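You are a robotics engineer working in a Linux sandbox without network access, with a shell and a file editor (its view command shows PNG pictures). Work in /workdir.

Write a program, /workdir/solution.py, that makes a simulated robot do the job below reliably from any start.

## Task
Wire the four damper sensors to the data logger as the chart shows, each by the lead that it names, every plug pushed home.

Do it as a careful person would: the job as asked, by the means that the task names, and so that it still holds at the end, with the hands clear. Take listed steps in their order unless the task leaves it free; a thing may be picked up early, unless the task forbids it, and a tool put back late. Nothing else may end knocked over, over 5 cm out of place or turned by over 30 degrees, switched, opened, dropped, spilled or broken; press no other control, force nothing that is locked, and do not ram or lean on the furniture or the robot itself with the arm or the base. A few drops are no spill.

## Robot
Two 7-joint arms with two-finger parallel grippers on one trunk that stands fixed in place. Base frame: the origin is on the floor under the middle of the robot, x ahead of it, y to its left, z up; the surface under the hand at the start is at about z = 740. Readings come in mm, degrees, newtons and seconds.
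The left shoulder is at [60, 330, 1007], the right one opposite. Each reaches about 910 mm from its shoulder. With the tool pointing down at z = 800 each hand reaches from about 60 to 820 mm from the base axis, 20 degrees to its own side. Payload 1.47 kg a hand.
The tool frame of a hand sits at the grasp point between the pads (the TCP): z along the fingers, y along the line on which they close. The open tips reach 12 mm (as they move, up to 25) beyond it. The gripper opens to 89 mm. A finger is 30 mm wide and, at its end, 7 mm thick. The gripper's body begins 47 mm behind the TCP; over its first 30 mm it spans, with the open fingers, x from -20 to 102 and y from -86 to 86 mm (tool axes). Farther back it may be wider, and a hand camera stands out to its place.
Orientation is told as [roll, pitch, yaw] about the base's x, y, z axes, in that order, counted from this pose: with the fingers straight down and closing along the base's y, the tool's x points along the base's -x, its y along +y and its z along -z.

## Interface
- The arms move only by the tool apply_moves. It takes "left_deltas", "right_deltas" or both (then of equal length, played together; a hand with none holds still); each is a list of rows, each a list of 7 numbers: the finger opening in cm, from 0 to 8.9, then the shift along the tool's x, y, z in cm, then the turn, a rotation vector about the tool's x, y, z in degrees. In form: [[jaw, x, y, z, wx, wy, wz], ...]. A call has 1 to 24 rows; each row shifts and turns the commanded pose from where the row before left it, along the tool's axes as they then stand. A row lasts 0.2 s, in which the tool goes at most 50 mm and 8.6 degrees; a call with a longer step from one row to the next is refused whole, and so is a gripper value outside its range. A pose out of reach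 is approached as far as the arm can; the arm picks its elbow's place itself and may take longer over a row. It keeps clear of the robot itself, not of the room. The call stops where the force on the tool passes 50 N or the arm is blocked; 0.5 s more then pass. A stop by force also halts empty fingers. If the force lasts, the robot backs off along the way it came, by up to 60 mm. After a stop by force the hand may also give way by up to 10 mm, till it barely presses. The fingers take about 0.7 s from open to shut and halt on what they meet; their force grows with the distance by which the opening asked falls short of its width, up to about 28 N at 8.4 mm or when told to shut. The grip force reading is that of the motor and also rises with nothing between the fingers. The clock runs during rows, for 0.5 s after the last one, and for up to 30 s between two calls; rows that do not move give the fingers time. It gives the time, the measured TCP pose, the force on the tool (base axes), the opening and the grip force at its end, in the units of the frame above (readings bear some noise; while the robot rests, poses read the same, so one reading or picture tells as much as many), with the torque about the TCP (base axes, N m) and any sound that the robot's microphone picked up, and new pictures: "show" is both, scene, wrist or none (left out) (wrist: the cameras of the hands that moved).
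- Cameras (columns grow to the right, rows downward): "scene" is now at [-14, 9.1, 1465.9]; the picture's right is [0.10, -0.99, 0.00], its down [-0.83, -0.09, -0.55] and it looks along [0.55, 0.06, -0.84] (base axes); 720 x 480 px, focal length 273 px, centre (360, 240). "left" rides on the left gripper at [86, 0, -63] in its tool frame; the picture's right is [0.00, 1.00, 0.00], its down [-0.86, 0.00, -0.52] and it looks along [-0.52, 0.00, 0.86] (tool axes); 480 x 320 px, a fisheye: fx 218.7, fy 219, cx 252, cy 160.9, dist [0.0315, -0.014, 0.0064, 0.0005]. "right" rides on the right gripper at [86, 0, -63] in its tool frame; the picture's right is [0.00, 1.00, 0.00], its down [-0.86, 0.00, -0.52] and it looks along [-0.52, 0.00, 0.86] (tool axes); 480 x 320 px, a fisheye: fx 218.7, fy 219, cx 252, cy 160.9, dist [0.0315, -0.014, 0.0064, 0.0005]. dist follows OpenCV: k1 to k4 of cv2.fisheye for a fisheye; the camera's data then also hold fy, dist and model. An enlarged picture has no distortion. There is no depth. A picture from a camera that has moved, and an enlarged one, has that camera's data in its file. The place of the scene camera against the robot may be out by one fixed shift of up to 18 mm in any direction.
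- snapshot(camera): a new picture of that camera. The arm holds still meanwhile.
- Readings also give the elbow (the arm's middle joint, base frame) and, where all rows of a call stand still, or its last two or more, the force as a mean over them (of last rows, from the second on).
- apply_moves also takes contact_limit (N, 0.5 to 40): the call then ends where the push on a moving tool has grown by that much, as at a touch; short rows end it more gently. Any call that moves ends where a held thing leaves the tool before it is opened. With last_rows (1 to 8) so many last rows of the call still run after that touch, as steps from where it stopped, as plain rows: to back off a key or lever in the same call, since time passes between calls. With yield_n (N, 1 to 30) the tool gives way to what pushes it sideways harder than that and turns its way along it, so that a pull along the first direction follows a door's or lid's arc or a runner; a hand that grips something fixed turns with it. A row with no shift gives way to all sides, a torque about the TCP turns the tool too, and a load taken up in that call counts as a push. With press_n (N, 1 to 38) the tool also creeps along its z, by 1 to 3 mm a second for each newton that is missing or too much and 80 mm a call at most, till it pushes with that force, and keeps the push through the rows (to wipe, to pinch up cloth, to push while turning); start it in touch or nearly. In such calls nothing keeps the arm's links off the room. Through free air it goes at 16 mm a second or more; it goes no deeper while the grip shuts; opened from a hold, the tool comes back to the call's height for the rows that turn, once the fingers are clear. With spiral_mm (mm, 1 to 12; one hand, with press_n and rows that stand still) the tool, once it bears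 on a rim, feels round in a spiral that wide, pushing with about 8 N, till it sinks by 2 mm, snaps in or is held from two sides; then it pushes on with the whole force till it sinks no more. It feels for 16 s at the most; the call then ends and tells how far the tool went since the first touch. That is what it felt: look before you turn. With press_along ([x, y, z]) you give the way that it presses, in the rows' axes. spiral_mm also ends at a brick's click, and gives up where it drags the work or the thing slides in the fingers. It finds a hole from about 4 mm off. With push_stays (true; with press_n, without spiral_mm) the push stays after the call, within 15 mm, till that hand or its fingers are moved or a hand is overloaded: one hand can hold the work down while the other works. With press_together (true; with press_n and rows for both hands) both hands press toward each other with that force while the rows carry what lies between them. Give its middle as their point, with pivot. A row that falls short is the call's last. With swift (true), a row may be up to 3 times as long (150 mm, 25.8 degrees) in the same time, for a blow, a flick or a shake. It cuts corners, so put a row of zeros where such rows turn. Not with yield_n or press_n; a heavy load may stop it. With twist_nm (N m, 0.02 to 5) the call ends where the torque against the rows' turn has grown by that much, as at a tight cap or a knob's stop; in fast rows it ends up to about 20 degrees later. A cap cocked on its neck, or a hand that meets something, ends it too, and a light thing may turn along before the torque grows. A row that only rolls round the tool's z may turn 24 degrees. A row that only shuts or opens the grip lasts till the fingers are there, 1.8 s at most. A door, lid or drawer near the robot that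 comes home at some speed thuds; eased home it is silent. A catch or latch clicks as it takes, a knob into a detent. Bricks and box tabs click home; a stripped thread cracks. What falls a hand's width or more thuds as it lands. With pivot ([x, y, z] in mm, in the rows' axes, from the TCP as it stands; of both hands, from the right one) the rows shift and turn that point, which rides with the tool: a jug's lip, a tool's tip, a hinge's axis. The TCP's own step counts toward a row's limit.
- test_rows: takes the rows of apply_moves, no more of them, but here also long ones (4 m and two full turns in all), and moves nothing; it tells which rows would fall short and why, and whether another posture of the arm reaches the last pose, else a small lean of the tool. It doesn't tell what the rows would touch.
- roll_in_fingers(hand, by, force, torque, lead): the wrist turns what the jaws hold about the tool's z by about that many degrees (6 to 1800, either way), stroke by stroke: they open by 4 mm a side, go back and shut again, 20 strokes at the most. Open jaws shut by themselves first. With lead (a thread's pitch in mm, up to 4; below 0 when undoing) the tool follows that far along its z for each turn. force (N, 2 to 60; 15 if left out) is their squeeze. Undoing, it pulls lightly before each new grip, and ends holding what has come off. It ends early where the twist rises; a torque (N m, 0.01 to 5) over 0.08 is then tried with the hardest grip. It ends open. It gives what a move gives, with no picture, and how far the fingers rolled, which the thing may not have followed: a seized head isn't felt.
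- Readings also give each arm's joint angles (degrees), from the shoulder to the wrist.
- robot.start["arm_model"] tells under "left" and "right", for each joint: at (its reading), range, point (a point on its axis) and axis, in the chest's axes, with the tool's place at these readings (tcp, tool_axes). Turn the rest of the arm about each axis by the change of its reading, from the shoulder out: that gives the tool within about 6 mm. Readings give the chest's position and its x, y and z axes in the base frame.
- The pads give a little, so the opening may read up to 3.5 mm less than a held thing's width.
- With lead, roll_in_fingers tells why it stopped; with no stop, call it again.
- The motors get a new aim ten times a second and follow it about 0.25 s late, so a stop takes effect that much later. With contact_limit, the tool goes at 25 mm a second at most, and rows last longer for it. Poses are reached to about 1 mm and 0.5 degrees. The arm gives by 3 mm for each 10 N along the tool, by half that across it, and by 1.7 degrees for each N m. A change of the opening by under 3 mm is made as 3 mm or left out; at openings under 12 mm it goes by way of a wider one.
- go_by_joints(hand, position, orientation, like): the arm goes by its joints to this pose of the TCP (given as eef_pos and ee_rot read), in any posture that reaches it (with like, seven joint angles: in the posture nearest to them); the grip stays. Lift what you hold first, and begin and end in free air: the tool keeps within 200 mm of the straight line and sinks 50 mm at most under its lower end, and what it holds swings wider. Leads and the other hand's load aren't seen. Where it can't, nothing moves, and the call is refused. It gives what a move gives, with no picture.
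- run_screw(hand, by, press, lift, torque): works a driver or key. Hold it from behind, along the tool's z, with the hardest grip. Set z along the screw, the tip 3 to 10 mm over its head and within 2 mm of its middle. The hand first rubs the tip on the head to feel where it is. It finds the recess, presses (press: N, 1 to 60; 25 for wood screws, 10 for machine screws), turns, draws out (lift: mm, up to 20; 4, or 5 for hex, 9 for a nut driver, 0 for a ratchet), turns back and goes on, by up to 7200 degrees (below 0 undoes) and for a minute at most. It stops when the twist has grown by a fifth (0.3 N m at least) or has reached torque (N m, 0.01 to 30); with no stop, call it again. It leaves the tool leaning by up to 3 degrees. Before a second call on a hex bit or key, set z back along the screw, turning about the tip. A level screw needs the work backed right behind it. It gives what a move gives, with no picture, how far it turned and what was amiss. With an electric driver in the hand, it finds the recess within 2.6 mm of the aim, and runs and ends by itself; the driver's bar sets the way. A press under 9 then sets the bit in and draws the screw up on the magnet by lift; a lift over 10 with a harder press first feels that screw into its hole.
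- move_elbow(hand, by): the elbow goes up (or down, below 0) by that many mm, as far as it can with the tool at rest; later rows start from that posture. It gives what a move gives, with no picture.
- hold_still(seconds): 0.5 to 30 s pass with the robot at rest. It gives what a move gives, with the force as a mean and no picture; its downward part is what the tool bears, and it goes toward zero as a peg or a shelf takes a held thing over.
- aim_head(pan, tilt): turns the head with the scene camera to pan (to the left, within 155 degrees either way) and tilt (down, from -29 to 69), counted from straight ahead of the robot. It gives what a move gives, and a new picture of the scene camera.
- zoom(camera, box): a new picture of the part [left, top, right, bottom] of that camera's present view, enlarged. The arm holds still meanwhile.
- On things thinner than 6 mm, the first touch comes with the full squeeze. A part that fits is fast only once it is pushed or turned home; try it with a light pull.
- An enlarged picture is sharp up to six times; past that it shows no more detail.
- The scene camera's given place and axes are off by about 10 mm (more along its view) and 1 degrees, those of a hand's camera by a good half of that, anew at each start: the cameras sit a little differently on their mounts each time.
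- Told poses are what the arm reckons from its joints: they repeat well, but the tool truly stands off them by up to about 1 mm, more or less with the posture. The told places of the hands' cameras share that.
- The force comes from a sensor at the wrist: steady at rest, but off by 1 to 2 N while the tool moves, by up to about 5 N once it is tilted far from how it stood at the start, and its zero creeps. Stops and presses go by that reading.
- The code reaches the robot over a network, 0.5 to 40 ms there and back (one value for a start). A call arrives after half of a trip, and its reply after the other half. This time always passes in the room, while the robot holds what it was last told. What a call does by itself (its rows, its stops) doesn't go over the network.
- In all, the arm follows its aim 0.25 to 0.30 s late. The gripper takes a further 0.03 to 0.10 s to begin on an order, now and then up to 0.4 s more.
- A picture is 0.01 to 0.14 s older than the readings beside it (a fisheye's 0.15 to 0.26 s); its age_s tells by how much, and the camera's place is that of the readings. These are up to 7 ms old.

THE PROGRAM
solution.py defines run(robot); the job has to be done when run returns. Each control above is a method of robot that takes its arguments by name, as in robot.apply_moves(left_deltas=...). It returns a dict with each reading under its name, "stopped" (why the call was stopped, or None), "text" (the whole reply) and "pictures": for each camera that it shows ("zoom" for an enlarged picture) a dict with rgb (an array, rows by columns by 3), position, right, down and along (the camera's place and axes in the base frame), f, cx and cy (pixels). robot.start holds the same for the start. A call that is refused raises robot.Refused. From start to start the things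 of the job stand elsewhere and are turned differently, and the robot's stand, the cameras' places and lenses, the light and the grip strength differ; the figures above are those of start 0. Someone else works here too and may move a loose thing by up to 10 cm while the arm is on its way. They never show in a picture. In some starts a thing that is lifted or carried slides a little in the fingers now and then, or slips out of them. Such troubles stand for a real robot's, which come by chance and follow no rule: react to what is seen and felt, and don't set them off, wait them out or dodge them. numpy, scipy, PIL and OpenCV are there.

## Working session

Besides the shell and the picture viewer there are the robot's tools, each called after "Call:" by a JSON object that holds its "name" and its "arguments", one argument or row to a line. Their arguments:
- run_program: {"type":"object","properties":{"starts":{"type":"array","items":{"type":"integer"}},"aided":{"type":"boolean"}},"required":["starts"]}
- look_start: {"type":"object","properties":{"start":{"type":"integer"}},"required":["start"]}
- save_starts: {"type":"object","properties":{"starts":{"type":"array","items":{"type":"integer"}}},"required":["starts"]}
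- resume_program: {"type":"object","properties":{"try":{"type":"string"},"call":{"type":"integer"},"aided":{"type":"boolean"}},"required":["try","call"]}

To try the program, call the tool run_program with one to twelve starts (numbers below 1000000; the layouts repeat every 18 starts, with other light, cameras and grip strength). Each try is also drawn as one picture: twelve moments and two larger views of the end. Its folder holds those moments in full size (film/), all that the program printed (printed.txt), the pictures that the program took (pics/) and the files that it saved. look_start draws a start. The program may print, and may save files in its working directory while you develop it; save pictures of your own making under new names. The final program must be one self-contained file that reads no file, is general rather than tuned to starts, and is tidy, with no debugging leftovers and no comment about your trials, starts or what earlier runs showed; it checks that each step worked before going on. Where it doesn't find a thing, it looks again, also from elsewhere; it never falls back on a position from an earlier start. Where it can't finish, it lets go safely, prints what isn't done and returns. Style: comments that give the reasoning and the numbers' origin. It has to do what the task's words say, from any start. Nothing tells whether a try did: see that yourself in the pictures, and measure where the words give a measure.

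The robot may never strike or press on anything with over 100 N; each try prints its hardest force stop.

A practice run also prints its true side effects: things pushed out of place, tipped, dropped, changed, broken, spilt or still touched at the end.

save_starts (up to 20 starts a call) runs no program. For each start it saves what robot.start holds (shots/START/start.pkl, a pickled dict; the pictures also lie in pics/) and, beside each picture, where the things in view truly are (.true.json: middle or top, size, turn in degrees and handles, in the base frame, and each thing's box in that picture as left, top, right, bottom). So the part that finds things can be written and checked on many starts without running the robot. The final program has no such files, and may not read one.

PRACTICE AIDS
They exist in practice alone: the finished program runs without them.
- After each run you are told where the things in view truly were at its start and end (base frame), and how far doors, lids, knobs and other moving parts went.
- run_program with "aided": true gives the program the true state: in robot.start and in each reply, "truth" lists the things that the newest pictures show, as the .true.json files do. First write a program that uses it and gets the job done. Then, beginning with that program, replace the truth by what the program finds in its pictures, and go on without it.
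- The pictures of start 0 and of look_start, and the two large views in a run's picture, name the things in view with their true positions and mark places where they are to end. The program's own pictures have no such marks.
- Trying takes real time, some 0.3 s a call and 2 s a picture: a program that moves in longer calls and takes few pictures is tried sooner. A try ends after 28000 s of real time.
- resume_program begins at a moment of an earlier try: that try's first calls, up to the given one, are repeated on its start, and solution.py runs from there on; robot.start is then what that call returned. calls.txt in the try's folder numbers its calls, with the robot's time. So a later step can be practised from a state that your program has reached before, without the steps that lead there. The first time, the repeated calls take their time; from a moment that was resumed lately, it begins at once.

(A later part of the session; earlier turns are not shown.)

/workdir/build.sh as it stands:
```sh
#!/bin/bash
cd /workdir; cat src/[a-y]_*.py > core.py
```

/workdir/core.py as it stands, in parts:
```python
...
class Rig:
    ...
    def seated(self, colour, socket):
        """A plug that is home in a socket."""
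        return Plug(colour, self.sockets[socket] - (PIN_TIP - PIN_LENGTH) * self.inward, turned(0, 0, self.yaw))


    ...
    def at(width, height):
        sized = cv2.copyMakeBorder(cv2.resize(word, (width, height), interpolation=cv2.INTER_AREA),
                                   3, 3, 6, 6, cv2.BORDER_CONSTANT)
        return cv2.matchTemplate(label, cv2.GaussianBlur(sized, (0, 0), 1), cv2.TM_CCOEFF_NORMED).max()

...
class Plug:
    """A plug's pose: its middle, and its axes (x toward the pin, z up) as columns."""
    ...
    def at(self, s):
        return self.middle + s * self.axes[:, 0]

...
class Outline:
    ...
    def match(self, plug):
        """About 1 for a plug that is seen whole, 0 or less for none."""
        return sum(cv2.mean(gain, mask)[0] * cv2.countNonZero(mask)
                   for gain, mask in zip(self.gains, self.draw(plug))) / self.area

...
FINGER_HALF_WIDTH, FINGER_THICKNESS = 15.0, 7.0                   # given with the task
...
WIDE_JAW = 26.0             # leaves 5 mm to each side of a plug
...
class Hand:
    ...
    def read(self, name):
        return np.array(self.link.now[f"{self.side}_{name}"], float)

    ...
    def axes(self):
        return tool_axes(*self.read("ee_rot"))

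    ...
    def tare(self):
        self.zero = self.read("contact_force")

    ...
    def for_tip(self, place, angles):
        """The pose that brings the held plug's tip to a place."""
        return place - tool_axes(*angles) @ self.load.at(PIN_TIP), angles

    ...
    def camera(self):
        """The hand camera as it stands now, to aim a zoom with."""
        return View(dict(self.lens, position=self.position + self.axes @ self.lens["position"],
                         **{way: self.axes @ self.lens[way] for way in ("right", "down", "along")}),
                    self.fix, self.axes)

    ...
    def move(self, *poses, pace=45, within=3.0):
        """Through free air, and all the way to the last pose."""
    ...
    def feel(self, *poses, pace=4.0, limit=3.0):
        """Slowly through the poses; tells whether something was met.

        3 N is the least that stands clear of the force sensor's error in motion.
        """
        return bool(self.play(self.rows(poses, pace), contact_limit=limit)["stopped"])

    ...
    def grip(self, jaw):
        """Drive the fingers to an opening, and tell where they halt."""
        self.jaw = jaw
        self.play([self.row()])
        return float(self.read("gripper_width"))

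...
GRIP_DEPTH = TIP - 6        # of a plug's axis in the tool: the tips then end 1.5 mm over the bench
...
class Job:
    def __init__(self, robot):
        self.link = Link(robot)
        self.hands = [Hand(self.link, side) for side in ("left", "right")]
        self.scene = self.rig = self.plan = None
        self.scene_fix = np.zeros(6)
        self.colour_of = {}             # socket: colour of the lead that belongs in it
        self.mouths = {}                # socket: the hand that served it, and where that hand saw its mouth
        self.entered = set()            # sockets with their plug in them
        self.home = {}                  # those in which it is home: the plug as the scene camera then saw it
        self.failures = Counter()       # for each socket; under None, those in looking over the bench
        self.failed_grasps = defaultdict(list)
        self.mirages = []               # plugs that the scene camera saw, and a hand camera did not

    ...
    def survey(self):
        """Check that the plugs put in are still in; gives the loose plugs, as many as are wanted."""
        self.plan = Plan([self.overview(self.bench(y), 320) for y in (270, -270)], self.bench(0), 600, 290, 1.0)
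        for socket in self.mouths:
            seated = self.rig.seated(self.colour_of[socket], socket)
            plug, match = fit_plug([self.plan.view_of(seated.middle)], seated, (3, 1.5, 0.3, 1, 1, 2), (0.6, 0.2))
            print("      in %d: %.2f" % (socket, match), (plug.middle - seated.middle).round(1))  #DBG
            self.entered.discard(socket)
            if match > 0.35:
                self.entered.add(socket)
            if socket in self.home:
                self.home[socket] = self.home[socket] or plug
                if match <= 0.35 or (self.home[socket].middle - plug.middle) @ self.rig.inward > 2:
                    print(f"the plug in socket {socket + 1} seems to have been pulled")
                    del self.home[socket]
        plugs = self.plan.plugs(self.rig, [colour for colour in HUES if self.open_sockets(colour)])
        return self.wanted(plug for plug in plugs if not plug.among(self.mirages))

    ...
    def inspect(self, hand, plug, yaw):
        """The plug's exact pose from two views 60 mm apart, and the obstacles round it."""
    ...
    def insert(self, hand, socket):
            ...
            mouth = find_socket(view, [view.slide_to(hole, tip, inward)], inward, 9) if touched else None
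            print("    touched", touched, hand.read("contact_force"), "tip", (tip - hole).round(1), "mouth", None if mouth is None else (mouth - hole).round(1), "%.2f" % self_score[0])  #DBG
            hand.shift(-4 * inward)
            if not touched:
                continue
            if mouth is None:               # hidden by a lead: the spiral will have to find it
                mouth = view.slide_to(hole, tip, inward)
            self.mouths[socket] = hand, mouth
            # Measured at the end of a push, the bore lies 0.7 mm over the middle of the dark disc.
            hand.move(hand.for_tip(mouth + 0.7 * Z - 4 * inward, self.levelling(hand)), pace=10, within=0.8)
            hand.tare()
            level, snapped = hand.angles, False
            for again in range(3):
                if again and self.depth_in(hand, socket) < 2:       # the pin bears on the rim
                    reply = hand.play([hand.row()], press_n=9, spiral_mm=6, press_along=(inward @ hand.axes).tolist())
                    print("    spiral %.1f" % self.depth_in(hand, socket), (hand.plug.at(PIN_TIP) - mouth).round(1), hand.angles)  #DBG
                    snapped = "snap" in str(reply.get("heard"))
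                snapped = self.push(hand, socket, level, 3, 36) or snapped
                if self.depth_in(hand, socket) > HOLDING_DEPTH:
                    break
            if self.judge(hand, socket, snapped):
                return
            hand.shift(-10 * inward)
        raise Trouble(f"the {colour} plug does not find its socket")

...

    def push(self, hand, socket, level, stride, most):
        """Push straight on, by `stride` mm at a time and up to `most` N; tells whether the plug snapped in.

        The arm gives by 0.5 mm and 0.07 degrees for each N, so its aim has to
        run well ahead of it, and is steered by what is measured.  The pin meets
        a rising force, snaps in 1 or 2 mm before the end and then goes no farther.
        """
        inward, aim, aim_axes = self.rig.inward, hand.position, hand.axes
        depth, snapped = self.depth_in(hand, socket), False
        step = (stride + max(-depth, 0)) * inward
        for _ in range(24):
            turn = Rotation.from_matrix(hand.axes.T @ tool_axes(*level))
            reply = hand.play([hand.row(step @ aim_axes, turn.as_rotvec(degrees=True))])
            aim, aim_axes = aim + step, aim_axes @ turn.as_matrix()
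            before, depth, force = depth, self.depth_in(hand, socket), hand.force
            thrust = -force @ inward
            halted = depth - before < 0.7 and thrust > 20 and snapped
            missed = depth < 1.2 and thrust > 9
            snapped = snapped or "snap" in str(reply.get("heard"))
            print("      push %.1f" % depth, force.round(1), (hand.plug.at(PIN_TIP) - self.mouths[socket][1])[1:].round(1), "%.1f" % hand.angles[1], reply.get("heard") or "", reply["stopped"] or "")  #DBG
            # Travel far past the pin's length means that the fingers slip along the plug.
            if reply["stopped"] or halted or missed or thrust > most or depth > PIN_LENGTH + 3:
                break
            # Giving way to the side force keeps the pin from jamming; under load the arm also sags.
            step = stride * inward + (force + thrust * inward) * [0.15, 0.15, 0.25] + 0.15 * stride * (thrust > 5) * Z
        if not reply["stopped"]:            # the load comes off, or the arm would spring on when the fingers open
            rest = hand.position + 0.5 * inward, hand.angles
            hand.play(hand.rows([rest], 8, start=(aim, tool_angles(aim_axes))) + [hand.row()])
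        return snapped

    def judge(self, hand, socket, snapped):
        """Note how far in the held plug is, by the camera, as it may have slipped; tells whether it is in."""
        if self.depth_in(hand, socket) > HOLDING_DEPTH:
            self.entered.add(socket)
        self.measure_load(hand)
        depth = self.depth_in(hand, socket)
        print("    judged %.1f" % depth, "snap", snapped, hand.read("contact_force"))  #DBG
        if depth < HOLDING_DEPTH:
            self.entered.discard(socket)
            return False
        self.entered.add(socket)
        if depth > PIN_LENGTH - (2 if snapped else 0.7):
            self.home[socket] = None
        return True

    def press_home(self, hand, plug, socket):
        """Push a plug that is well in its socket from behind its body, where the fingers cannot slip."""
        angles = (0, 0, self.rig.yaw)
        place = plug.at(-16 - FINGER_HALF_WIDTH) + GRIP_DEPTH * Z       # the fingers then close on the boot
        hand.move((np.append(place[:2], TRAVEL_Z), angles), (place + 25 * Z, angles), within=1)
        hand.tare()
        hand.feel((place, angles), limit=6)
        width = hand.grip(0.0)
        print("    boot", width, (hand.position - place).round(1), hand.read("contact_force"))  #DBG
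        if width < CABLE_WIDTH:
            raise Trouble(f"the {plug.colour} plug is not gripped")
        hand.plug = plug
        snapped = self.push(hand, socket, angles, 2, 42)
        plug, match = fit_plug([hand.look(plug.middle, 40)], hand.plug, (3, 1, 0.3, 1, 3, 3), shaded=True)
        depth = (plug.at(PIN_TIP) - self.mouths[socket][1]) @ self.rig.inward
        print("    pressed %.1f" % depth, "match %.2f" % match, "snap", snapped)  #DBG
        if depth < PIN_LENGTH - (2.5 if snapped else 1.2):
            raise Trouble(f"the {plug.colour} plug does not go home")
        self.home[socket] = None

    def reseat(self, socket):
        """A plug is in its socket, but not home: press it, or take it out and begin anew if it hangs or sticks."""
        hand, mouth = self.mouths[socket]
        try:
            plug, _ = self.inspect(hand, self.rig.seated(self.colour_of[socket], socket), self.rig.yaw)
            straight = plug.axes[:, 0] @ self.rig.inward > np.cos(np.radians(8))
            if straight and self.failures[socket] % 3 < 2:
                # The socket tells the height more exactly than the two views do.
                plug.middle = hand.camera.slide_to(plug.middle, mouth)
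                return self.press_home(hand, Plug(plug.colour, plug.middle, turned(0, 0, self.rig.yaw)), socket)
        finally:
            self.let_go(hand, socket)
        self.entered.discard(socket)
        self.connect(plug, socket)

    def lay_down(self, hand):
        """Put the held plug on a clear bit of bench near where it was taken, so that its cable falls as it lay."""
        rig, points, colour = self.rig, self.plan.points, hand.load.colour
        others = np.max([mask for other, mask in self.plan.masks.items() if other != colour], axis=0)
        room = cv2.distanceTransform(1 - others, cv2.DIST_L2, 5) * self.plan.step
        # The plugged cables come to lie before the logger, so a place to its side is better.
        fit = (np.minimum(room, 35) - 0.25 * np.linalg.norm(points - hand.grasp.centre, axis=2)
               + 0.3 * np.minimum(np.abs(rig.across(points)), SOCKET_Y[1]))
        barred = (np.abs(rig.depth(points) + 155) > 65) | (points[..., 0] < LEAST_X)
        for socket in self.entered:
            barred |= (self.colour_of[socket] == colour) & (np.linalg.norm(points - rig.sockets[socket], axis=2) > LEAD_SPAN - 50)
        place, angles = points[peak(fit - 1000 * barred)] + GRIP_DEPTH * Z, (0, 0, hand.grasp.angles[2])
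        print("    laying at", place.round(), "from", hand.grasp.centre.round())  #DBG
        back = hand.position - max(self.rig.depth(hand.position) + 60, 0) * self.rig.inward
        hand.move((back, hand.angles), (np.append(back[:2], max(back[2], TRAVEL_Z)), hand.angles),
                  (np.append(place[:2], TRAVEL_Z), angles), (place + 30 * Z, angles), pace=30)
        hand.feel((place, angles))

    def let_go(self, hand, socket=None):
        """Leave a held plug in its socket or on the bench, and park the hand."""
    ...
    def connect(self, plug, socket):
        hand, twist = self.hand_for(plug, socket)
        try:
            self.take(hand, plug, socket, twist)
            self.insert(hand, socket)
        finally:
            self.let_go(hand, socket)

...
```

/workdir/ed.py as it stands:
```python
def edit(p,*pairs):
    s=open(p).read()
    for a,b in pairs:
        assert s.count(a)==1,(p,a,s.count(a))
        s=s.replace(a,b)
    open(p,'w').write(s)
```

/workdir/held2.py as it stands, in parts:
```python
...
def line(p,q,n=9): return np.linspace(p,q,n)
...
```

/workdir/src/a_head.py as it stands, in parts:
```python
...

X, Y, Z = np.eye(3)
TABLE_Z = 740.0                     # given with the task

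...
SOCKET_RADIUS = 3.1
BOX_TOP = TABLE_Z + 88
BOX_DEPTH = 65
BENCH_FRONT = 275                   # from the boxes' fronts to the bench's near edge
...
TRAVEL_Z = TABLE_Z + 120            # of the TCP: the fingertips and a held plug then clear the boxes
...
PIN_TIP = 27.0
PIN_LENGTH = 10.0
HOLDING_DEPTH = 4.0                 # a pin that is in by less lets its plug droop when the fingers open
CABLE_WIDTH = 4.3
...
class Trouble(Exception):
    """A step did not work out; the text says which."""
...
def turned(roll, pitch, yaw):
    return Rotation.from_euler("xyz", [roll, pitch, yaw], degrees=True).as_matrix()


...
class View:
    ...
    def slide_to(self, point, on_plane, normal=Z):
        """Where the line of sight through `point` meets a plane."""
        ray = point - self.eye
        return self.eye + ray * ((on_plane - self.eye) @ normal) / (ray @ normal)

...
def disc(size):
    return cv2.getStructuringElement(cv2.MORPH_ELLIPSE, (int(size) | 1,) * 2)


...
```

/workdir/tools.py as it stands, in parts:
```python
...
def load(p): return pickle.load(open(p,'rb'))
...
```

```bash
cd /workdir && grep -v "seen \[\|loose \|  in [02-7]\|carried\|costs\|reposture\|changed by as much" runs/020_start19/printed.txt | cut -c1-150 | head -120
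```

```text
  t 223.9 entered [0, 2, 3, 4] home [2, 3, 4]
  step None 0 
      stereo 1.10 yellow [534.3 278.2 781.7] d 24 yaw 7 pitch -12.9 err [-1.7  0.2  1.7] tilt 101
      stereo 1.06 yellow [534.7 277.5 781.9] d 24 yaw 7 pitch -11.0 err [-1.3 -0.5  1.9] tilt 101
    grasp s -7.0 jaw 26.0 sweep (0, 0) bite 9.0 in way 0 (plain 0) lack -9 [  0. -11.   7.]
    gripped 15.4 bite 8.7 28.0
      held 0.94 cov 0.00 [-8.2 -0.2 18.7] (-11.5) yellow [507.4 277.1 843.5] d 51 yaw 7 pitch -11.8 err [ 0.4  0.1 -0.5] tilt 101
      held 0.89 cov 0.00 [-8.9 -0.2 18.9] (-1.5) yellow [534.5 280.9 777.2] d 24 yaw -0 pitch -0.6 err [ 1.5 -0.1 -0.8] tilt 90
    touched True [-0.4  0.3  0. ] tip [ 3.   0.3 -7.6] mouth [ 3.  -0.3 -1. ] 0.94
      push 1.8 [-5.8  1.1  4. ] [0.1 0.8] 0.1  
      push 2.5 [-7.7  0.4  2.1] [0.4 0.6] 0.2  
      push 3.7 [-12.    0.4   3.3] [0.2 0.7] 0.6  
      push 4.3 [-16.    0.7   3.1] [0.1 0.7] 0.2  
      push 4.8 [-18.6   0.4   1.9] [0.  0.9] 0.3  
      push 8.1 [-18.2   0.2   1.2] [0.1 0.9] 0.0 snap 
      push 9.6 [-20.5   0.8   1.5] [0.1 0.7] 0.3  
      push 9.7 [-26.    0.8   2.6] [0.1 0.7] 0.3  
      held 0.84 cov 0.00 [-8.8  0.2 18.9] (-1.5) yellow [544.1 280.6 784.5] d 14 yaw 0 pitch -0.3 err [ 1.1  0.6 -0.5] tilt 89
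    judged 9.6 snap True [-2.2  0.4 -1.4]
  t 266.8 entered [0, 2, 3, 4] home [0, 2, 3, 4]
  step blue 1 
      stereo 1.03 blue [415.  331.9 747.4] d 143 yaw 103 pitch -1.0 err [ 1.  -1.1  0.4] tilt 90
    grasp s -7.0 jaw 26.0 sweep (0, 0) bite 6.1 in way 0 (plain 0) lack -72 [  0.  -0. 103.]
    gripped 15.4 bite 6.0 27.8
      held 0.73 cov 0.00 [-7.8 -1.1 18.6] (-2.8) blue [415.3 332.6 841.4] d 143 yaw 103 pitch -0.6 err [ 1.3 -0.4  0.4] tilt 90
      held 0.63 cov 0.00 [-8.7 -0.1 19.3] (-1.3) blue [533.7 181.7 776.2] d 25 yaw -0 pitch -0.8 err [ 0.7 -0.3  0.2] tilt 90
    touched True [-0.5  0.3 -0.2] tip [ 2.2  1.1 -8.5] mouth [ 2.2 -0.2 -0.7] 0.89
      push 0.9 [-1.1 -0.5  0.7] [-0.   0.7] 0.0  
      push 1.7 [-4.4  0.6  1.8] [-0.1  0.8] 0.2  
      push 2.3 [-6.   0.1  1.1] [-0.2  0.9] 0.4  
      push 2.7 [-7.1 -0.4  0.9] [-0.2  0.9] -0.1  
      push 3.8 [-8.5 -0.4  0.8] [-0.2  1. ] 0.1  
      push 3.9 [-9.8  0.4  1.3] [-0.2  1. ] 0.3  
      push 3.9 [-5.5  0.1  1.9] [-0.3  1. ] 0.2  
      push 3.9 [-9.   0.5  2.2] [-0.2  1. ] 0.2  
      push 3.9 [-10.1   0.7   1.8] [-0.2  1. ] 0.4  
      push 3.9 [-7.7  0.5  1.1] [-0.3  0.9] 0.2  
      push 4.0 [-9.4  0.9  2.2] [-0.2  0.9] 0.2  
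      push 4.6 [-11.3   0.7   1.1] [-0.3  0.9] 0.0  
      held 0.65 cov 0.00 [-9.1 -0.  19.8] (-2.1) blue [538.7 180.3 784.4] d 20 yaw 0 pitch -1.4 err [ 0.7  0.3 -0.6] tilt 90
    judged 5.0 snap False [-6.1  0.9  1.6]
      in 1: 0.87 [-5.7 -0.1  0.1]
  t 305.5 entered [0, 1, 2, 3, 4] home [0, 2, 3, 4]
  step None 1 
      stereo 0.99 blue [537.4 179.9 784.9] d 21 yaw -1 pitch -2.4 err [-0.6 -0.1 -0.1] tilt 90
    boot 9.6 [ 0.7 -0.7 -0.1] [-0.1 -0.6  0.9]
      push 4.0 [-3.8 -1.1  0.9] [-0.1 -1. ] 0.1  
      push 4.0 [-5.8 -1.2  0.1] [ 0.1 -2.4] 0.1  
      push 4.2 [-10.2  -0.3   1.9] [-0. -3.] 0.3  
      push 4.2 [-12.3  -0.2   1.2] [-0.1 -3.4] 0.4  
      push 4.3 [-15.3  -0.6   0.1] [-0.2 -3.5] 0.3  
      push 4.4 [-19.2   0.1   1.5] [-0.2 -4.4] 0.1  
      push 4.4 [-21.9  -0.1   0.2] [-0.2 -4.6] 0.4  
      push 4.6 [-25.8   0.3   1.4] [-0.3 -5.1] 0.6  
      push 4.5 [-28.4   0.    1.1] [-0.2 -5.2] 0.2  
      push 4.6 [-31.2   0.    1.3] [-0.1 -5.4] -0.1  
      push 4.6 [-33.4   0.2   0.7] [-0.3 -5.8] 0.4  
      push 4.9 [-36.5   0.5   1.1] [-0.2 -6.1] 0.2  
      push 4.9 [-39.    0.1   3.2] [-0.2 -6.4] 0.4  
      push 5.1 [-38.1  -1.2   1.6] [-0.1 -6.4] 0.0  
      push 5.2 [-39.3  -0.9   3.3] [ 0.2 -6.7] 0.2  
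      push 5.3 [-40.2  -1.1   4.1] [ 0.2 -6.9] 0.1  
      push 5.3 [-40.1  -2.7   3.4] [ 0.2 -7. ] 0.2  
      push 5.3 [-41.7  -1.7   4.4] [ 0.4 -7.2] 0.2  
      STOP apply_moves stopped in row 1 (left hand): the arm was blocked; the commanded pose is now the measured one
      push 5.2 [-3.1 -0.5  3.4] [ 0.7 -6.8] 0.3  stopped in row 1 (left hand): the arm was blocked; the commanded pose is now the measured one
    pressed 9.6 match 0.32 snap False
      in 1: 0.88 [-7.2 -0.5  0.2]
  t 336.6 entered [0, 1, 2, 3, 4] home [0, 1, 2, 3, 4]
  step blue 5 
      stereo 0.99 blue [ 478.6 -192.7  750. ] d 80 yaw -53 pitch 0.2 err [-1.4  2.3  2. ] tilt 89
    grasp s -7.0 jaw 26.0 sweep (0, 0) bite 2.3 in way 6 (plain 6) lack -17 [  0.   0. -53.]
    gripped 15.4 bite 2.4 28.0
      held 0.95 cov 0.00 [-8.1 -1.1 22.8] (-0.8) blue [ 478.9 -196.2  838.3] d 80 yaw -53 pitch 0.2 err [-1.1 -0.2  0.3] tilt 89
      held 0.91 cov 0.00 [-8.1  0.2 22.6] (-1.2) blue [ 533.  -141.8  778.3] d 26 yaw 1 pitch 0.3 err [-0.   0.2  0.3] tilt 89
    touched True [-0.7  0.1  0.2] tip [ 1.5  1.  -6.9] mouth [ 1.5  0.  -0.8] 0.80
      push 0.8 [-1.1 -0.1  1.1] [0.3 0.5] 0.0  
      push 1.9 [-3.1 -0.3  1.8] [0.2 0.8] 0.1  
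      push 2.3 [-4.1 -0.4  0.4] [0.2 0.8] 0.3  
      push 3.3 [-5.5 -0.7  1. ] [0.3 0.6] 0.2  
      push 3.9 [-8.2 -0.8  2.5] [0.2 0.9] -0.3  
      push 4.3 [-9.5 -0.4  1.7] [0.2 0.8] 0.4  
      push 4.7 [-10.8  -0.6   0.1] [0.2 0.8] 0.3  
      held 0.93 cov 0.00 [-7.7  0.1 22.3] (-2.5) blue [ 537.5 -142.7  785.6] d 21 yaw 1 pitch 0.7 err [-0.5  0.3  0.6] tilt 89
    judged 4.5 snap False [ 0.3  0.4 -2.4]
      in 1: 0.88 [-7.5 -0.7  0.1]
  t 369.6 entered [0, 1, 2, 3, 4, 5] home [0, 1, 2, 3, 4]
  step None 5 
      stereo 1.10 blue [ 538.2 -142.2  784.6] d 20 yaw 1 pitch -2.9 err [ 0.2  0.8 -0.4] tilt 89
    boot 9.6 [ 0.8  0.6 -0.1] [0.4 0.6 0.4]
      push 5.6 [-3.7 -0.1  1.8] [ 0.1 -1.2] 0.3  
      push 5.6 [-6.3  0.6  1.6] [ 0.1 -1.8] 0.2  
      push 5.7 [-9.8 -0.3  1.5] [ 0.1 -2.3] 0.4  
      push 5.8 [-11.9  -1.2   0.1] [ 0.2 -2.5] 0.5  
      push 7.3 [-11.8  -0.1  -0.7] [ 0.  -2.2] -0.2  
      push 9.5 [-12.5  -0.9  -0.2] [ 0.  -2.2] 0.1 snap 
      push 10.2 [-15.1  -1.6   0.9] [ 0.2 -2.1] 0.1  
      push 10.1 [-18.2  -1.4   0.9] [ 0.1 -2.1] 0.2  
      push 10.2 [-22.2  -0.8   2.5] [ 0.1 -2.2] 0.3  
    pressed 13.5 match 0.39 snap True
      in 1: 0.88 [-7.4 -0.6  0. ]
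  t 394.1 entered [0, 1, 2, 3, 4, 5] home [0, 1, 2, 3, 4, 5]
  step green 6 
      stereo 1.07 green [ 480.4 -371.4  749.5] d 78 yaw -88 pitch -0.6 err [-0.6  1.6  2.5] tilt 90
    grasp s -7.0 jaw 26.0 sweep (0, 0) bite 6.1 in way 0 (plain 0) lack -11 [  0.  -0. -88.]
    gripped 15.4 bite 5.4 28.5
      held 0.63 cov 0.00 [-8.9 -1.4 20.3] (-1.5) green [ 478.7 -374.7  840. ] d 80 yaw -88 pitch -1.6 err [-1.3 -0.7 -0. ] tilt 90
      held 0.49 cov 0.00 [-8.2 -0.1 20.3] (-1.8) green [ 533.8 -278.4  777.1] d 25 yaw -0 pitch -1.1 err [ 0.8 -0.4 -0.9] tilt 90
    touched True [-0.9  0.   0.1] tip [ 2.2  1.  -7.4] mouth [ 2.2 -0.2 -1.2] 0.77
      push 1.3 [-1.8 -0.5  1. ] [0. 1.] -0.1  
      push 2.0 [-2.8 -0.2  0.6] [-0.2  0.9] 0.0  
      push 2.7 [-4.2 -0.2  1.1] [-0.   0.7] 0.1  
      push 3.7 [-6.1 -0.7  2.3] [-0.2  0.8] 0.1  
      push 4.3 [-6.2 -0.3  1.1] [-0.2  0.9] 0.0  
      push 4.9 [-8.2 -0.1  0.6] [-0.2  0.7] 0.2  
      push 5.3 [-9.5 -0.5  1.2] [-0.3  0.7] -0.1  
      push 6.8 [-8.8 -0.5  0.8] [-0.4  1. ] -0.3  
      push 7.7 [-9.2 -0.3  0.1] [0.  0.9] 0.1 snap 
      push 9.5 [-10.4  -0.3   0.7] [-0.2  0.7] 0.1  
      held 0.52 cov 0.00 [-7.7 -0.  19.9] (-1.8) green [ 542.7 -279.7  784.5] d 16 yaw -0 pitch -0.7 err [-0.3  0.3 -0.5] tilt 90
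```

```bash
cd /workdir && python - <<'E'
import re,glob,numpy as np
A=[]
for d in sorted(glob.glob('runs/016_*')+glob.glob('runs/019_*')):
    for l in open(d+'/printed.txt'):
        m=re.match(r'\s+in (\d): (\S+) \[(.*?)\]',l)
        if m and not (d.endswith('19_start19') and m[1]=='0'): A.append([int(m[1]),float(m[2]),*map(float,m[3].split())])
A=np.array(A); np.set_printoptions(precision=2,suppress=True)
print(len(A)); print(np.percentile(A[:,1:],[0,0.5,2,50,98,100],axis=0))
E
```

```text
753
[[ 0.83 -0.9  -3.2  -0.2 ]
 [ 0.83 -0.72 -1.82 -0.1 ]
 [ 0.87 -0.6  -1.3  -0.1 ]
 [ 1.02  0.5   0.    0.1 ]
 [ 1.05  1.3   1.6   0.3 ]
 [ 1.07  1.5   2.4   0.6 ]]
```

```bash
cd /workdir && python - <<'E'
from ed import edit
edit('src/f_job.py',
('''    def push(self, hand, socket, level, stride, most):
        """Push straight on, by `stride` mm at a time and up to `most` N; tells whether the plug snapped in.

        The arm gives by 0.5 mm and 0.07 degrees for each N, so its aim has to
        run well ahead of it, and is steered by what is measured.  The pin meets
        a rising force, snaps in 1 or 2 mm before the end and then goes no farther.
        """
        inward, aim, aim_axes = self.rig.inward, hand.position, hand.axes
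''','''    def push(self, hand, socket, level, from_behind=False):
        """Push straight on in steps; tells whether the plug snapped in.

        The arm gives by 0.5 mm and 0.07 degrees for each N, so its aim has to
        run well ahead of it, and is steered by what is measured.  The pin meets
        a rising force, snaps in 1 or 2 mm before the end and then goes no farther.
        """
        # On the body's flats the fingers slip at 30 to 40 N; the robot stops at 50 N.
        stride, most = (2, 45) if from_behind else (3, 36)
        inward, start, aim, aim_axes = self.rig.inward, hand.position, hand.position, hand.axes
'''),
('''            # Giving way to the side force keeps the pin from jamming; under load the arm also sags.
            step = stride * inward + (force + thrust * inward) * [0.15, 0.15, 0.25] + 0.15 * stride * (thrust > 5) * Z
''','''            # Giving way to the side force keeps the pin from jamming, but a plug that is pushed from
            # behind would buckle, so the hand then keeps to its line.  Under load the arm also sags.
            aside = start - hand.position if from_behind else force * [0.15, 0.15, 0.25]
            step = aside + (stride - aside @ inward) * inward + 0.15 * stride * (thrust > 5) * Z
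'''),
("snapped = self.push(hand, socket, level, 3, 36) or snapped","snapped = self.push(hand, socket, level) or snapped"),
('''        if depth > PIN_LENGTH - (2 if snapped else 0.7):
            self.home[socket] = None
''','''        if depth > PIN_LENGTH - (2 if snapped else 0.7):
            self.home[socket] = self.rig.seated(hand.load.colour, socket)
'''),
('''                if match <= 0.35 or (self.home[socket].middle - plug.middle) @ self.rig.inward > 2:
                    print(f"the plug in socket {socket + 1} seems to have been pulled")
''','''                # This camera places a plug to 1.5 mm; one that has not snapped in sticks out by 4 or more.
                if match <= 0.35 or (self.home[socket].middle - plug.middle) @ self.rig.inward > 3:
                    print(f"the plug in socket {socket + 1} does not seem to be home")
'''),
("# those in which it is home: the plug as the scene camera then saw it","# those in which it is home: where the scene camera should see it"))
s=open('src/f_job.py').read()
a=s.index('    def press_home(self'); b=s.index('    def lay_down(self')
s=s[:a]+'''    def press_home(self, hand, plug, socket):
        """Push a plug that is well in its socket from behind its body, where the fingers cannot slip."""
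        angles = (0, 0, self.rig.yaw)
        place = plug.at(-16 - FINGER_HALF_WIDTH) + GRIP_DEPTH * Z       # the fingers then close on the boot
        hand.move((np.append(place[:2], TRAVEL_Z), angles), (place + 25 * Z, angles), within=1)
        hand.tare()
        hand.feel((place, angles), limit=6)
        width = hand.grip(0.0)
        print("    boot", width, (hand.position - place).round(1), hand.read("contact_force"))  #DBG
        if width < CABLE_WIDTH:
            raise Trouble(f"the {plug.colour} plug is not gripped")
        hand.plug = plug
        self.push(hand, socket, angles, from_behind=True)
        hand.grip(WIDE_JAW)

    def inspect_socket(self, hand, socket):
        """The plug in a socket, and how deep it is in: 0 if it hangs askew."""
        rig, mouth = self.rig, self.mouths[socket][1]
        plug, _ = self.inspect(hand, rig.seated(self.colour_of[socket], socket), rig.yaw)
        if plug.axes[:, 0] @ rig.inward < np.cos(np.radians(8)):
            return plug, 0
        # The socket tells its height and direction more exactly than the two views do.
        plug = Plug(plug.colour, hand.camera.slide_to(plug.middle, mouth + BORE_OFFSET), turned(0, 0, rig.yaw))
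        print("    sticks by %.1f" % ((plug.at(PIN_TIP) - mouth) @ rig.inward))  #DBG
        return plug, (plug.at(PIN_TIP) - mouth) @ rig.inward

    def reseat(self, socket):
        """A plug is in its socket, but not home: press it, or take it out and begin anew if it hangs or sticks."""
        hand = self.mouths[socket][0]
        try:
            plug, depth = self.inspect_socket(hand, socket)
            if depth > HOLDING_DEPTH - 2 and self.failures[socket] % 3 < 2:
                self.press_home(hand, plug, socket)
                # A pin stops at 6 mm or less, or else it snaps in all the way.
                if self.inspect_socket(hand, socket)[1] < PIN_LENGTH - 2.5:
                    raise Trouble(f"the {plug.colour} plug does not go home")
                self.home[socket] = None
                return
        finally:
            self.let_go(hand, socket)
        self.entered.discard(socket)
        self.connect(plug, socket)

'''+s[b:]
open('src/f_job.py','w').write(s)
edit('src/f_job.py',('''            # Measured at the end of a push, the bore lies 0.7 mm over the middle of the dark disc.
            hand.move(hand.for_tip(mouth + 0.7 * Z - 4''','''            hand.move(hand.for_tip(mouth + BORE_OFFSET - 4'''))
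edit('src/a_head.py',("BOX_TOP = TABLE_Z + 88\n","BORE_OFFSET = 0.7 * Z               # from the dark disc, as a hand camera sees it, to where the pin goes in\nBOX_TOP = TABLE_Z + 88\n"))
E
./build.sh && python names.py core.py; python harness.py runs/019_start19 "[0,2,3,4]" "[2,3,4]" '
    full = job.push
    def weak(hand, socket, level, from_behind=False):
        if from_behind: return full(hand, socket, level, True)
        rows, play = [0], hand.play
        aim = hand.position
        for k in range(12):
            hand.play([hand.row((1.5 * X + 0.3 * Z) @ hand.axes)])
            print("      weak %.1f" % job.depth_in(hand, socket), hand.force)
            if job.depth_in(hand, socket) > 4.2: break
        hand.move((hand.position, hand.angles))
        return False
    job.push = weak
'
```

```text
undefined set()
unknown attrs {'setter', 'LOOKS'}
unused ['run']
```

Call:
{"name": "resume_program", "arguments": {
  "try": "runs/019_start19",
  "call": 191,
  "aided": true
}}

```text
start 19: the program ran to its end; ended at 562 s after 328 calls; force stops 0; side effects: none; picture: runs/021_start19/film.png
truly, at the start (base frame, mm): yellow lead middle [454.0, -79.0, 743.0]; yellow plug middle [469.0, 191.0, 748.0], turned -96.0 degrees; yellow plug middle [446.0, -349.0, 747.0], turned -21.0 degrees; blue lead middle [483.0, 70.0, 744.0]; blue plug middle [414.0, 331.0, 747.0], turned -50.0 degrees; blue plug middle [537.0, -191.0, 747.0], turned -98.0 degrees; green lead middle [503.0, -117.0, 743.0]; green plug middle [527.0, 150.0, 747.0], turned -97.0 degrees; green plug middle [484.0, -384.0, 747.0], turned -87.0 degrees; red lead middle [397.0, -87.0, 743.0]; red plug middle [403.0, 182.0, 747.0], turned -87.0 degrees; red plug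 middle [391.0, -357.0, 747.0], turned -92.0 degrees; wiring chart middle [832.0, -60.0, 923.0], turned -83.0 degrees
truly, at the end (base frame, mm): yellow lead middle [423.0, 118.0, 760.0]; yellow plug middle [542.0, 280.0, 785.0], turned -90.0 degrees; yellow plug middle [543.0, -19.0, 785.0], turned -124.0 degrees; blue lead middle [424.0, 21.0, 761.0]; blue plug middle [543.0, 180.0, 784.0], turned -39.0 degrees; blue plug middle [543.0, -142.0, 785.0], turned 144.0 degrees; green lead middle [428.0, -120.0, 758.0]; green plug middle [543.0, 43.0, 785.0], turned 38.0 degrees; green plug middle [543.0, -281.0, 785.0], turned 139.0 degrees; red lead middle [421.0, -230.0, 760.0]; red plug middle [543.0, -81.0, 785.0], turned 16.0 degrees; red plug middle [543.0, -380.0, 785.0], turned -3.0 degrees
yaw -43 pitch -4.1 err [-0.7 -0.6 -1.5] tilt 90
    grasp s -7.0 jaw 26.0 sweep (0, 0) bite 6.1 in way 0 (plain 0) lack -104 [  0.  -0. -43.]
    gripped 15.4 bite 5.7 27.3
      held 1.02 cov 0.00 [-8.2 -0.8 19.8] (-0.3) red [ 398.9 -381.7  840.7] d 160 yaw -42 pitch -0.5 err [-0.1 -0.7 -0.3] tilt 90
    carried [0.1 0.4 0.2] 14.7
      held 0.62 cov 0.00 [-8.5 -0.  20. ] (-1.8) red [ 534.3 -379.4  776.2] d 24 yaw 0 pitch -0.9 err [ 1.3 -0.4 -0.8] tilt 90
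    touched True [-0.1  0.4 -0.1] tip [ 2.8  0.2 -8.4] mouth [ 2.8 -0.4 -0.9] 0.84
      weak -2.5 [-0.2 -0.1 -0.4]
      weak -1.4 [-0.1  0.1 -0.2]
      weak 0.2 [-1.7  2.1 -2.5]
      weak 1.4 [-2.2  2.3 -2.4]
      weak 2.1 [-3.  2. -2.]
      weak 2.6 [-4.6  1.8 -2.6]
      weak 3.7 [-5.8  1.9 -2.6]
      weak 4.2 [-7.   1.8 -1.8]
      weak 5.0 [-9.   1.8 -1. ]
      held 0.67 cov 0.00 [-8.5 -0.1 20. ] (-1.3) red [ 539.3 -380.3  784.9] d 19 yaw 1 pitch -0.5 err [ 0.3 -0.3 -0.1] tilt 90
    judged 5.0 snap False [-8.4  2.  -0.8]
      in 0: 0.99 [ 0.2 -0.   0.2]
      in 2: 1.03 [-0.3 -0.4  0.1]
      in 3: 1.04 [0.2 0.  0. ]
      in 4: 1.05 [-0.4 -0.3  0.3]
      in 1: 0.88 [-0.8 -0.1  0.1]
      in 5: 1.02 [-0.7  0.5  0.1]
      in 6: 1.00 [-1.1 -0.7  0. ]
      in 7: 1.00 [-4.3  0.4  0. ]
      seen []
  t 538.7 entered [0, 1, 2, 3, 4, 5, 6, 7] home [0, 1, 2, 3, 4, 5, 6]
  step None 7 
      seen []
      seen []
      stereo 1.09 red [ 539.2 -380.6  784.4] d 19 yaw 1 pitch -3.2 err [ 0.2 -0.6 -0.6] tilt 90
    sticks by 4.6
    boot 9.3 [-0.3 -0.4 -0.5] [0.6 0.1 0.5]
      push 4.7 [-3.5  0.   0.5] [-0.1 -0.2] 0.2  
      push 4.8 [-6.6  0.8  0.1] [-0.3 -0.6] 0.4  
      push 5.3 [-8.9  1.1 -0.9] [-0.4 -0.5] 0.3  
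      push 7.1 [-9.1  0.1 -0.7] [-0.5  0.2] 0.4  
      push 8.8 [-8.4  1.6 -2.4] [-0.8  0.5] -0.2 snap 
      push 8.8 [-14.    1.3  -0.3] [-0.7  0.4] 0.0  
      push 8.8 [-18.    1.1  -0.5] [-0.7  0.2] 0.3  
      push 8.8 [-22.2   1.4   0.3] [-0.6 -0.3] 0.6  
      seen []
      seen []
      stereo 1.12 red [ 544.1 -380.5  783.2] d 14 yaw 2 pitch -3.5 err [ 1.1 -0.5 -1.8] tilt 90
    sticks by 8.5
      in 0: 0.99 [ 0.2 -0.1  0. ]
      in 2: 1.04 [-0.5 -0.6  0.3]
      in 3: 1.04 [-0.1  0.   0.1]
      in 4: 1.04 [-0.4 -0.4  0.2]
      in 1: 0.89 [-1.  -0.3 -0.1]
      in 5: 1.02 [-0.7  0.5  0.1]
      in 6: 1.00 [-1.  -0.8  0.1]
      in 7: 1.01 [-0.7  0.3  0.1]
      seen []
  t 562.5 entered [0, 1, 2, 3, 4, 5, 6, 7] home [0, 1, 2, 3, 4, 5, 6, 7]
home [0, 1, 2, 3, 4, 5, 6, 7]
```

```bash
cd /workdir && grep "step\|stereo\|sticks\|boot\|push\|trying\|judged" runs/021_start19/printed.txt | cut -c1-120 | head -90
```

```text
  step None 0 
      stereo 1.10 yellow [535.9 278.7 780.3] d 23 yaw 6 pitch -13.4 err [-0.1  0.7  0.3] tilt 101
      stereo 1.11 yellow [535.6 277.8 780.8] d 23 yaw 5 pitch -14.7 err [-0.4 -0.2  0.8] tilt 101
    judged 4.6 snap False [-17.3   0.7   3.1]
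  step None 0 
      stereo 1.06 yellow [536.1 280.5 788.2] d 22 yaw 1 pitch 1.0 err [-1.9  0.5  2.2] tilt 88
    sticks by 3.9
    boot 9.3 [-0.2 -0.7  0.2] [ 0.2 -0.1  0.3]
      push 3.9 [-4.9 -0.8  1.8] [0.3 0.4] -0.1  
      push 3.8 [-8.   0.5  1.8] [ 0.3 -0.6] 0.6  
      push 4.0 [-9.9 -0.2  0.2] [ 0.6 -1.2] 0.4  
      push 4.0 [-13.2   1.2   0.5] [ 0.4 -1.4] 0.6  
      push 4.1 [-15.8   0.8  -0.6] [ 0.3 -0.8] 0.2  
      push 4.3 [-18.2   1.5  -1.2] [-0.  -0.5] 0.2  
      push 4.8 [-21.5   1.   -0.7] [-0.  -0.4] 0.5  
      push 7.8 [-19.6   0.8  -1.8] [-0.2  1.2] -0.3 snap 
      push 8.7 [-22.6   0.3   0.3] [-0.4  1.2] -0.2  
      push 8.8 [-24.1   0.5   1.1] [-0.1  0.2] 0.5  
      stereo 1.09 yellow [542.9 281.3 784.7] d 16 yaw -0 pitch -0.4 err [ 0.9  1.3 -1.3] tilt 88
    sticks by 8.4
  step blue 1 
      stereo 1.03 blue [416.  332.1 748. ] d 142 yaw 103 pitch -1.9 err [ 2.  -0.9  1. ] tilt 90
    judged 4.4 snap False [-12.2   1.    0.7]
  step None 1 
      stereo 1.01 blue [536.9 180.2 785.1] d 22 yaw -0 pitch -0.7 err [-0.1  0.2  0.1] tilt 90
    sticks by 2.9
    boot 9.3 [ 0.5 -0.6 -0. ] [ 0.2 -0.2  0.1]
      push 3.1 [-3.3 -0.2  0.7] [-0.   0.1] -0.1  
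      push 3.1 [-6.7 -0.5  1.6] [ 0.1 -0.6] 0.4  
      push 3.2 [-8.7 -0.2 -0.3] [ 0.1 -0.7] 0.3  
      push 3.3 [-12.2   0.1   0.4] [-0.  -0.8] 0.5  
      push 3.3 [-14.1   0.2  -1.2] [ 0.1 -0.6] 0.6  
      push 4.0 [-16.5   0.3  -1.7] [ 0.  -0.5] -0.1  
      push 7.3 [-14.8   0.3  -0.9] [-0.4  3.2] -0.4 snap 
      push 8.2 [-17.7   0.6   0.8] [-0.6  1.2] 0.2  
      push 8.3 [-21.2   0.4   1.8] [-0.4  0.2] 0.1  
      stereo 0.99 blue [542.4 180.9 785.1] d 16 yaw -0 pitch -3.6 err [-0.6  0.9  0.1] tilt 91
    sticks by 8.3
  step blue 5 
      stereo 1.02 blue [ 477.6 -197.2  746.6] d 81 yaw -53 pitch -2.6 err [-0.4  0.8 -1.4] tilt 89
    judged 4.1 snap False [-9.7  2.1 -2. ]
  step None 5 
      stereo 1.08 blue [ 537.  -141.5  785.4] d 21 yaw 1 pitch -2.0 err [-1.   1.5  0.4] tilt 89
    sticks by 4.7
    boot 9.3 [-0.   0.2  0.1] [0.2 0.7 0.2]
      push 4.7 [-3.8  0.5  1.4] [0.9 0.3] 0.0  
      push 4.9 [-7.   1.3  1.4] [ 0.5 -0.7] 0.4  
      push 5.2 [-9.4  0.1  0.5] [ 0.6 -1.5] 0.3  
      push 5.4 [-10.    0.5  -1.7] [ 0.6 -0.9] 0.6  
      push 6.1 [-12.6   0.5  -1.6] [ 0.5 -0.2] 0.0  
      push 8.8 [-12.5  -0.2  -1.3] [0.5 1.2] -0.1 snap 
      push 9.8 [-14.8  -1.6   0. ] [0.5 1.1] 0.2  
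      push 9.9 [-18.7  -2.4   0.9] [0.8 0.1] 0.2  
      push 9.9 [-21.8  -2.8   0.8] [ 0.8 -0.4] 0.5  
      stereo 1.07 blue [ 541.4 -142.5  786. ] d 17 yaw -1 pitch -2.4 err [-1.6 -0.5  1. ] tilt 90
    sticks by 9.4
  step green 6 
      stereo 1.03 green [ 480.9 -372.5  749.9] d 78 yaw -85 pitch -1.4 err [-1.1  2.5  2.9] tilt 90
    judged 3.5 snap False [-7.   0.1  2.2]
    judged 4.5 snap False [-6.7 -0.1 -1.3]
  step None 6 
      stereo 1.11 green [ 540.4 -281.6  780.6] d 18 yaw 1 pitch -5.7 err [ 2.4 -1.6 -4.4] tilt 90
    sticks by 3.7
    boot 9.3 [ 0.3 -0.4  0.2] [ 0.5 -0.2  0.3]
      push 3.8 [-3.7  0.1  0.9] [-1.6 -0.9] 0.6  
      push 3.8 [-5.7 -0.2  0.1] [-1.7 -1. ] 0.3  
      push 4.2 [-7.6 -0.2 -0.9] [-1.7 -0.7] 0.3  
      push 4.7 [-9.9 -0.1 -0.3] [-1.4  0.3] 0.5  
      push 8.2 [-9.1  0.5 -1.1] [-1.2  0.9] -0.3 snap 
      push 8.5 [-12.6   1.1   0.1] [-1.3  1. ] -0.2  
      push 8.4 [-15.2   1.9   1.2] [-1.3  0.6] 0.1  
      push 8.4 [-18.4   2.1   1.4] [-1.4  0.1] 0.7  
      push 8.6 [-21.2   2.8   1.4] [-1.  -0.5] 0.1  
      stereo 1.07 green [ 542.2 -281.   785.3] d 16 yaw 3 pitch -3.5 err [-0.8  0.   0.3] tilt 91
    sticks by 9.0
  step red 7 
      stereo 1.11 red [ 399.3 -380.6  745.5] d 159 yaw -43 pitch -4.1 err [-0.7 -0.6 -1.5] tilt 90
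    judged 5.0 snap False [-8.4  2.  -0.8]
  step None 7 
      stereo 1.09 red [ 539.2 -380.6  784.4] d 19 yaw 1 pitch -3.2 err [ 0.2 -0.6 -0.6] tilt 90
    sticks by 4.6
    boot 9.3 [-0.3 -0.4 -0.5] [0.6 0.1 0.5]
      push 4.7 [-3.5  0.   0.5] [-0.1 -0.2] 0.2  
      push 4.8 [-6.6  0.8  0.1] [-0.3 -0.6] 0.4  
      push 5.3 [-8.9  1.1 -0.9] [-0.4 -0.5] 0.3  
      push 7.1 [-9.1  0.1 -0.7] [-0.5  0.2] 0.4  
      push 8.8 [-8.4  1.6 -2.4] [-0.8  0.5] -0.2 snap 
      push 8.8 [-14.    1.3  -0.3] [-0.7  0.4] 0.0  
      push 8.8 [-18.    1.1  -0.5] [-0.7  0.2] 0.3  
      push 8.8 [-22.2   1.4   0.3] [-0.6 -0.3] 0.6  
```

```bash
cd /workdir && python - <<'E'
from ed import edit
edit('src/f_job.py',("[1] < PIN_LENGTH - 2.5:","[1] < PIN_LENGTH - 3:"))
edit('src/a_head.py',("X, Y, Z = np.eye(3)\n","""import builtins, os  #DBG
_log = open("log.txt" if "workdir" not in os.getcwd()[-8:] else "/dev/stdout", "w", buffering=1)  #DBG
def print(*a): builtins.print(*a, file=_log); str(a[0]).startswith(" ") or "lead:" in str(a[0]) or builtins.print(*a)  #DBG
X, Y, Z = np.eye(3)
"""))
E
./build.sh && python names.py core.py; cp core.py solution.py
```

```text
undefined set()
unknown attrs {'setter', 'LOOKS'}
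unused ['run']
```

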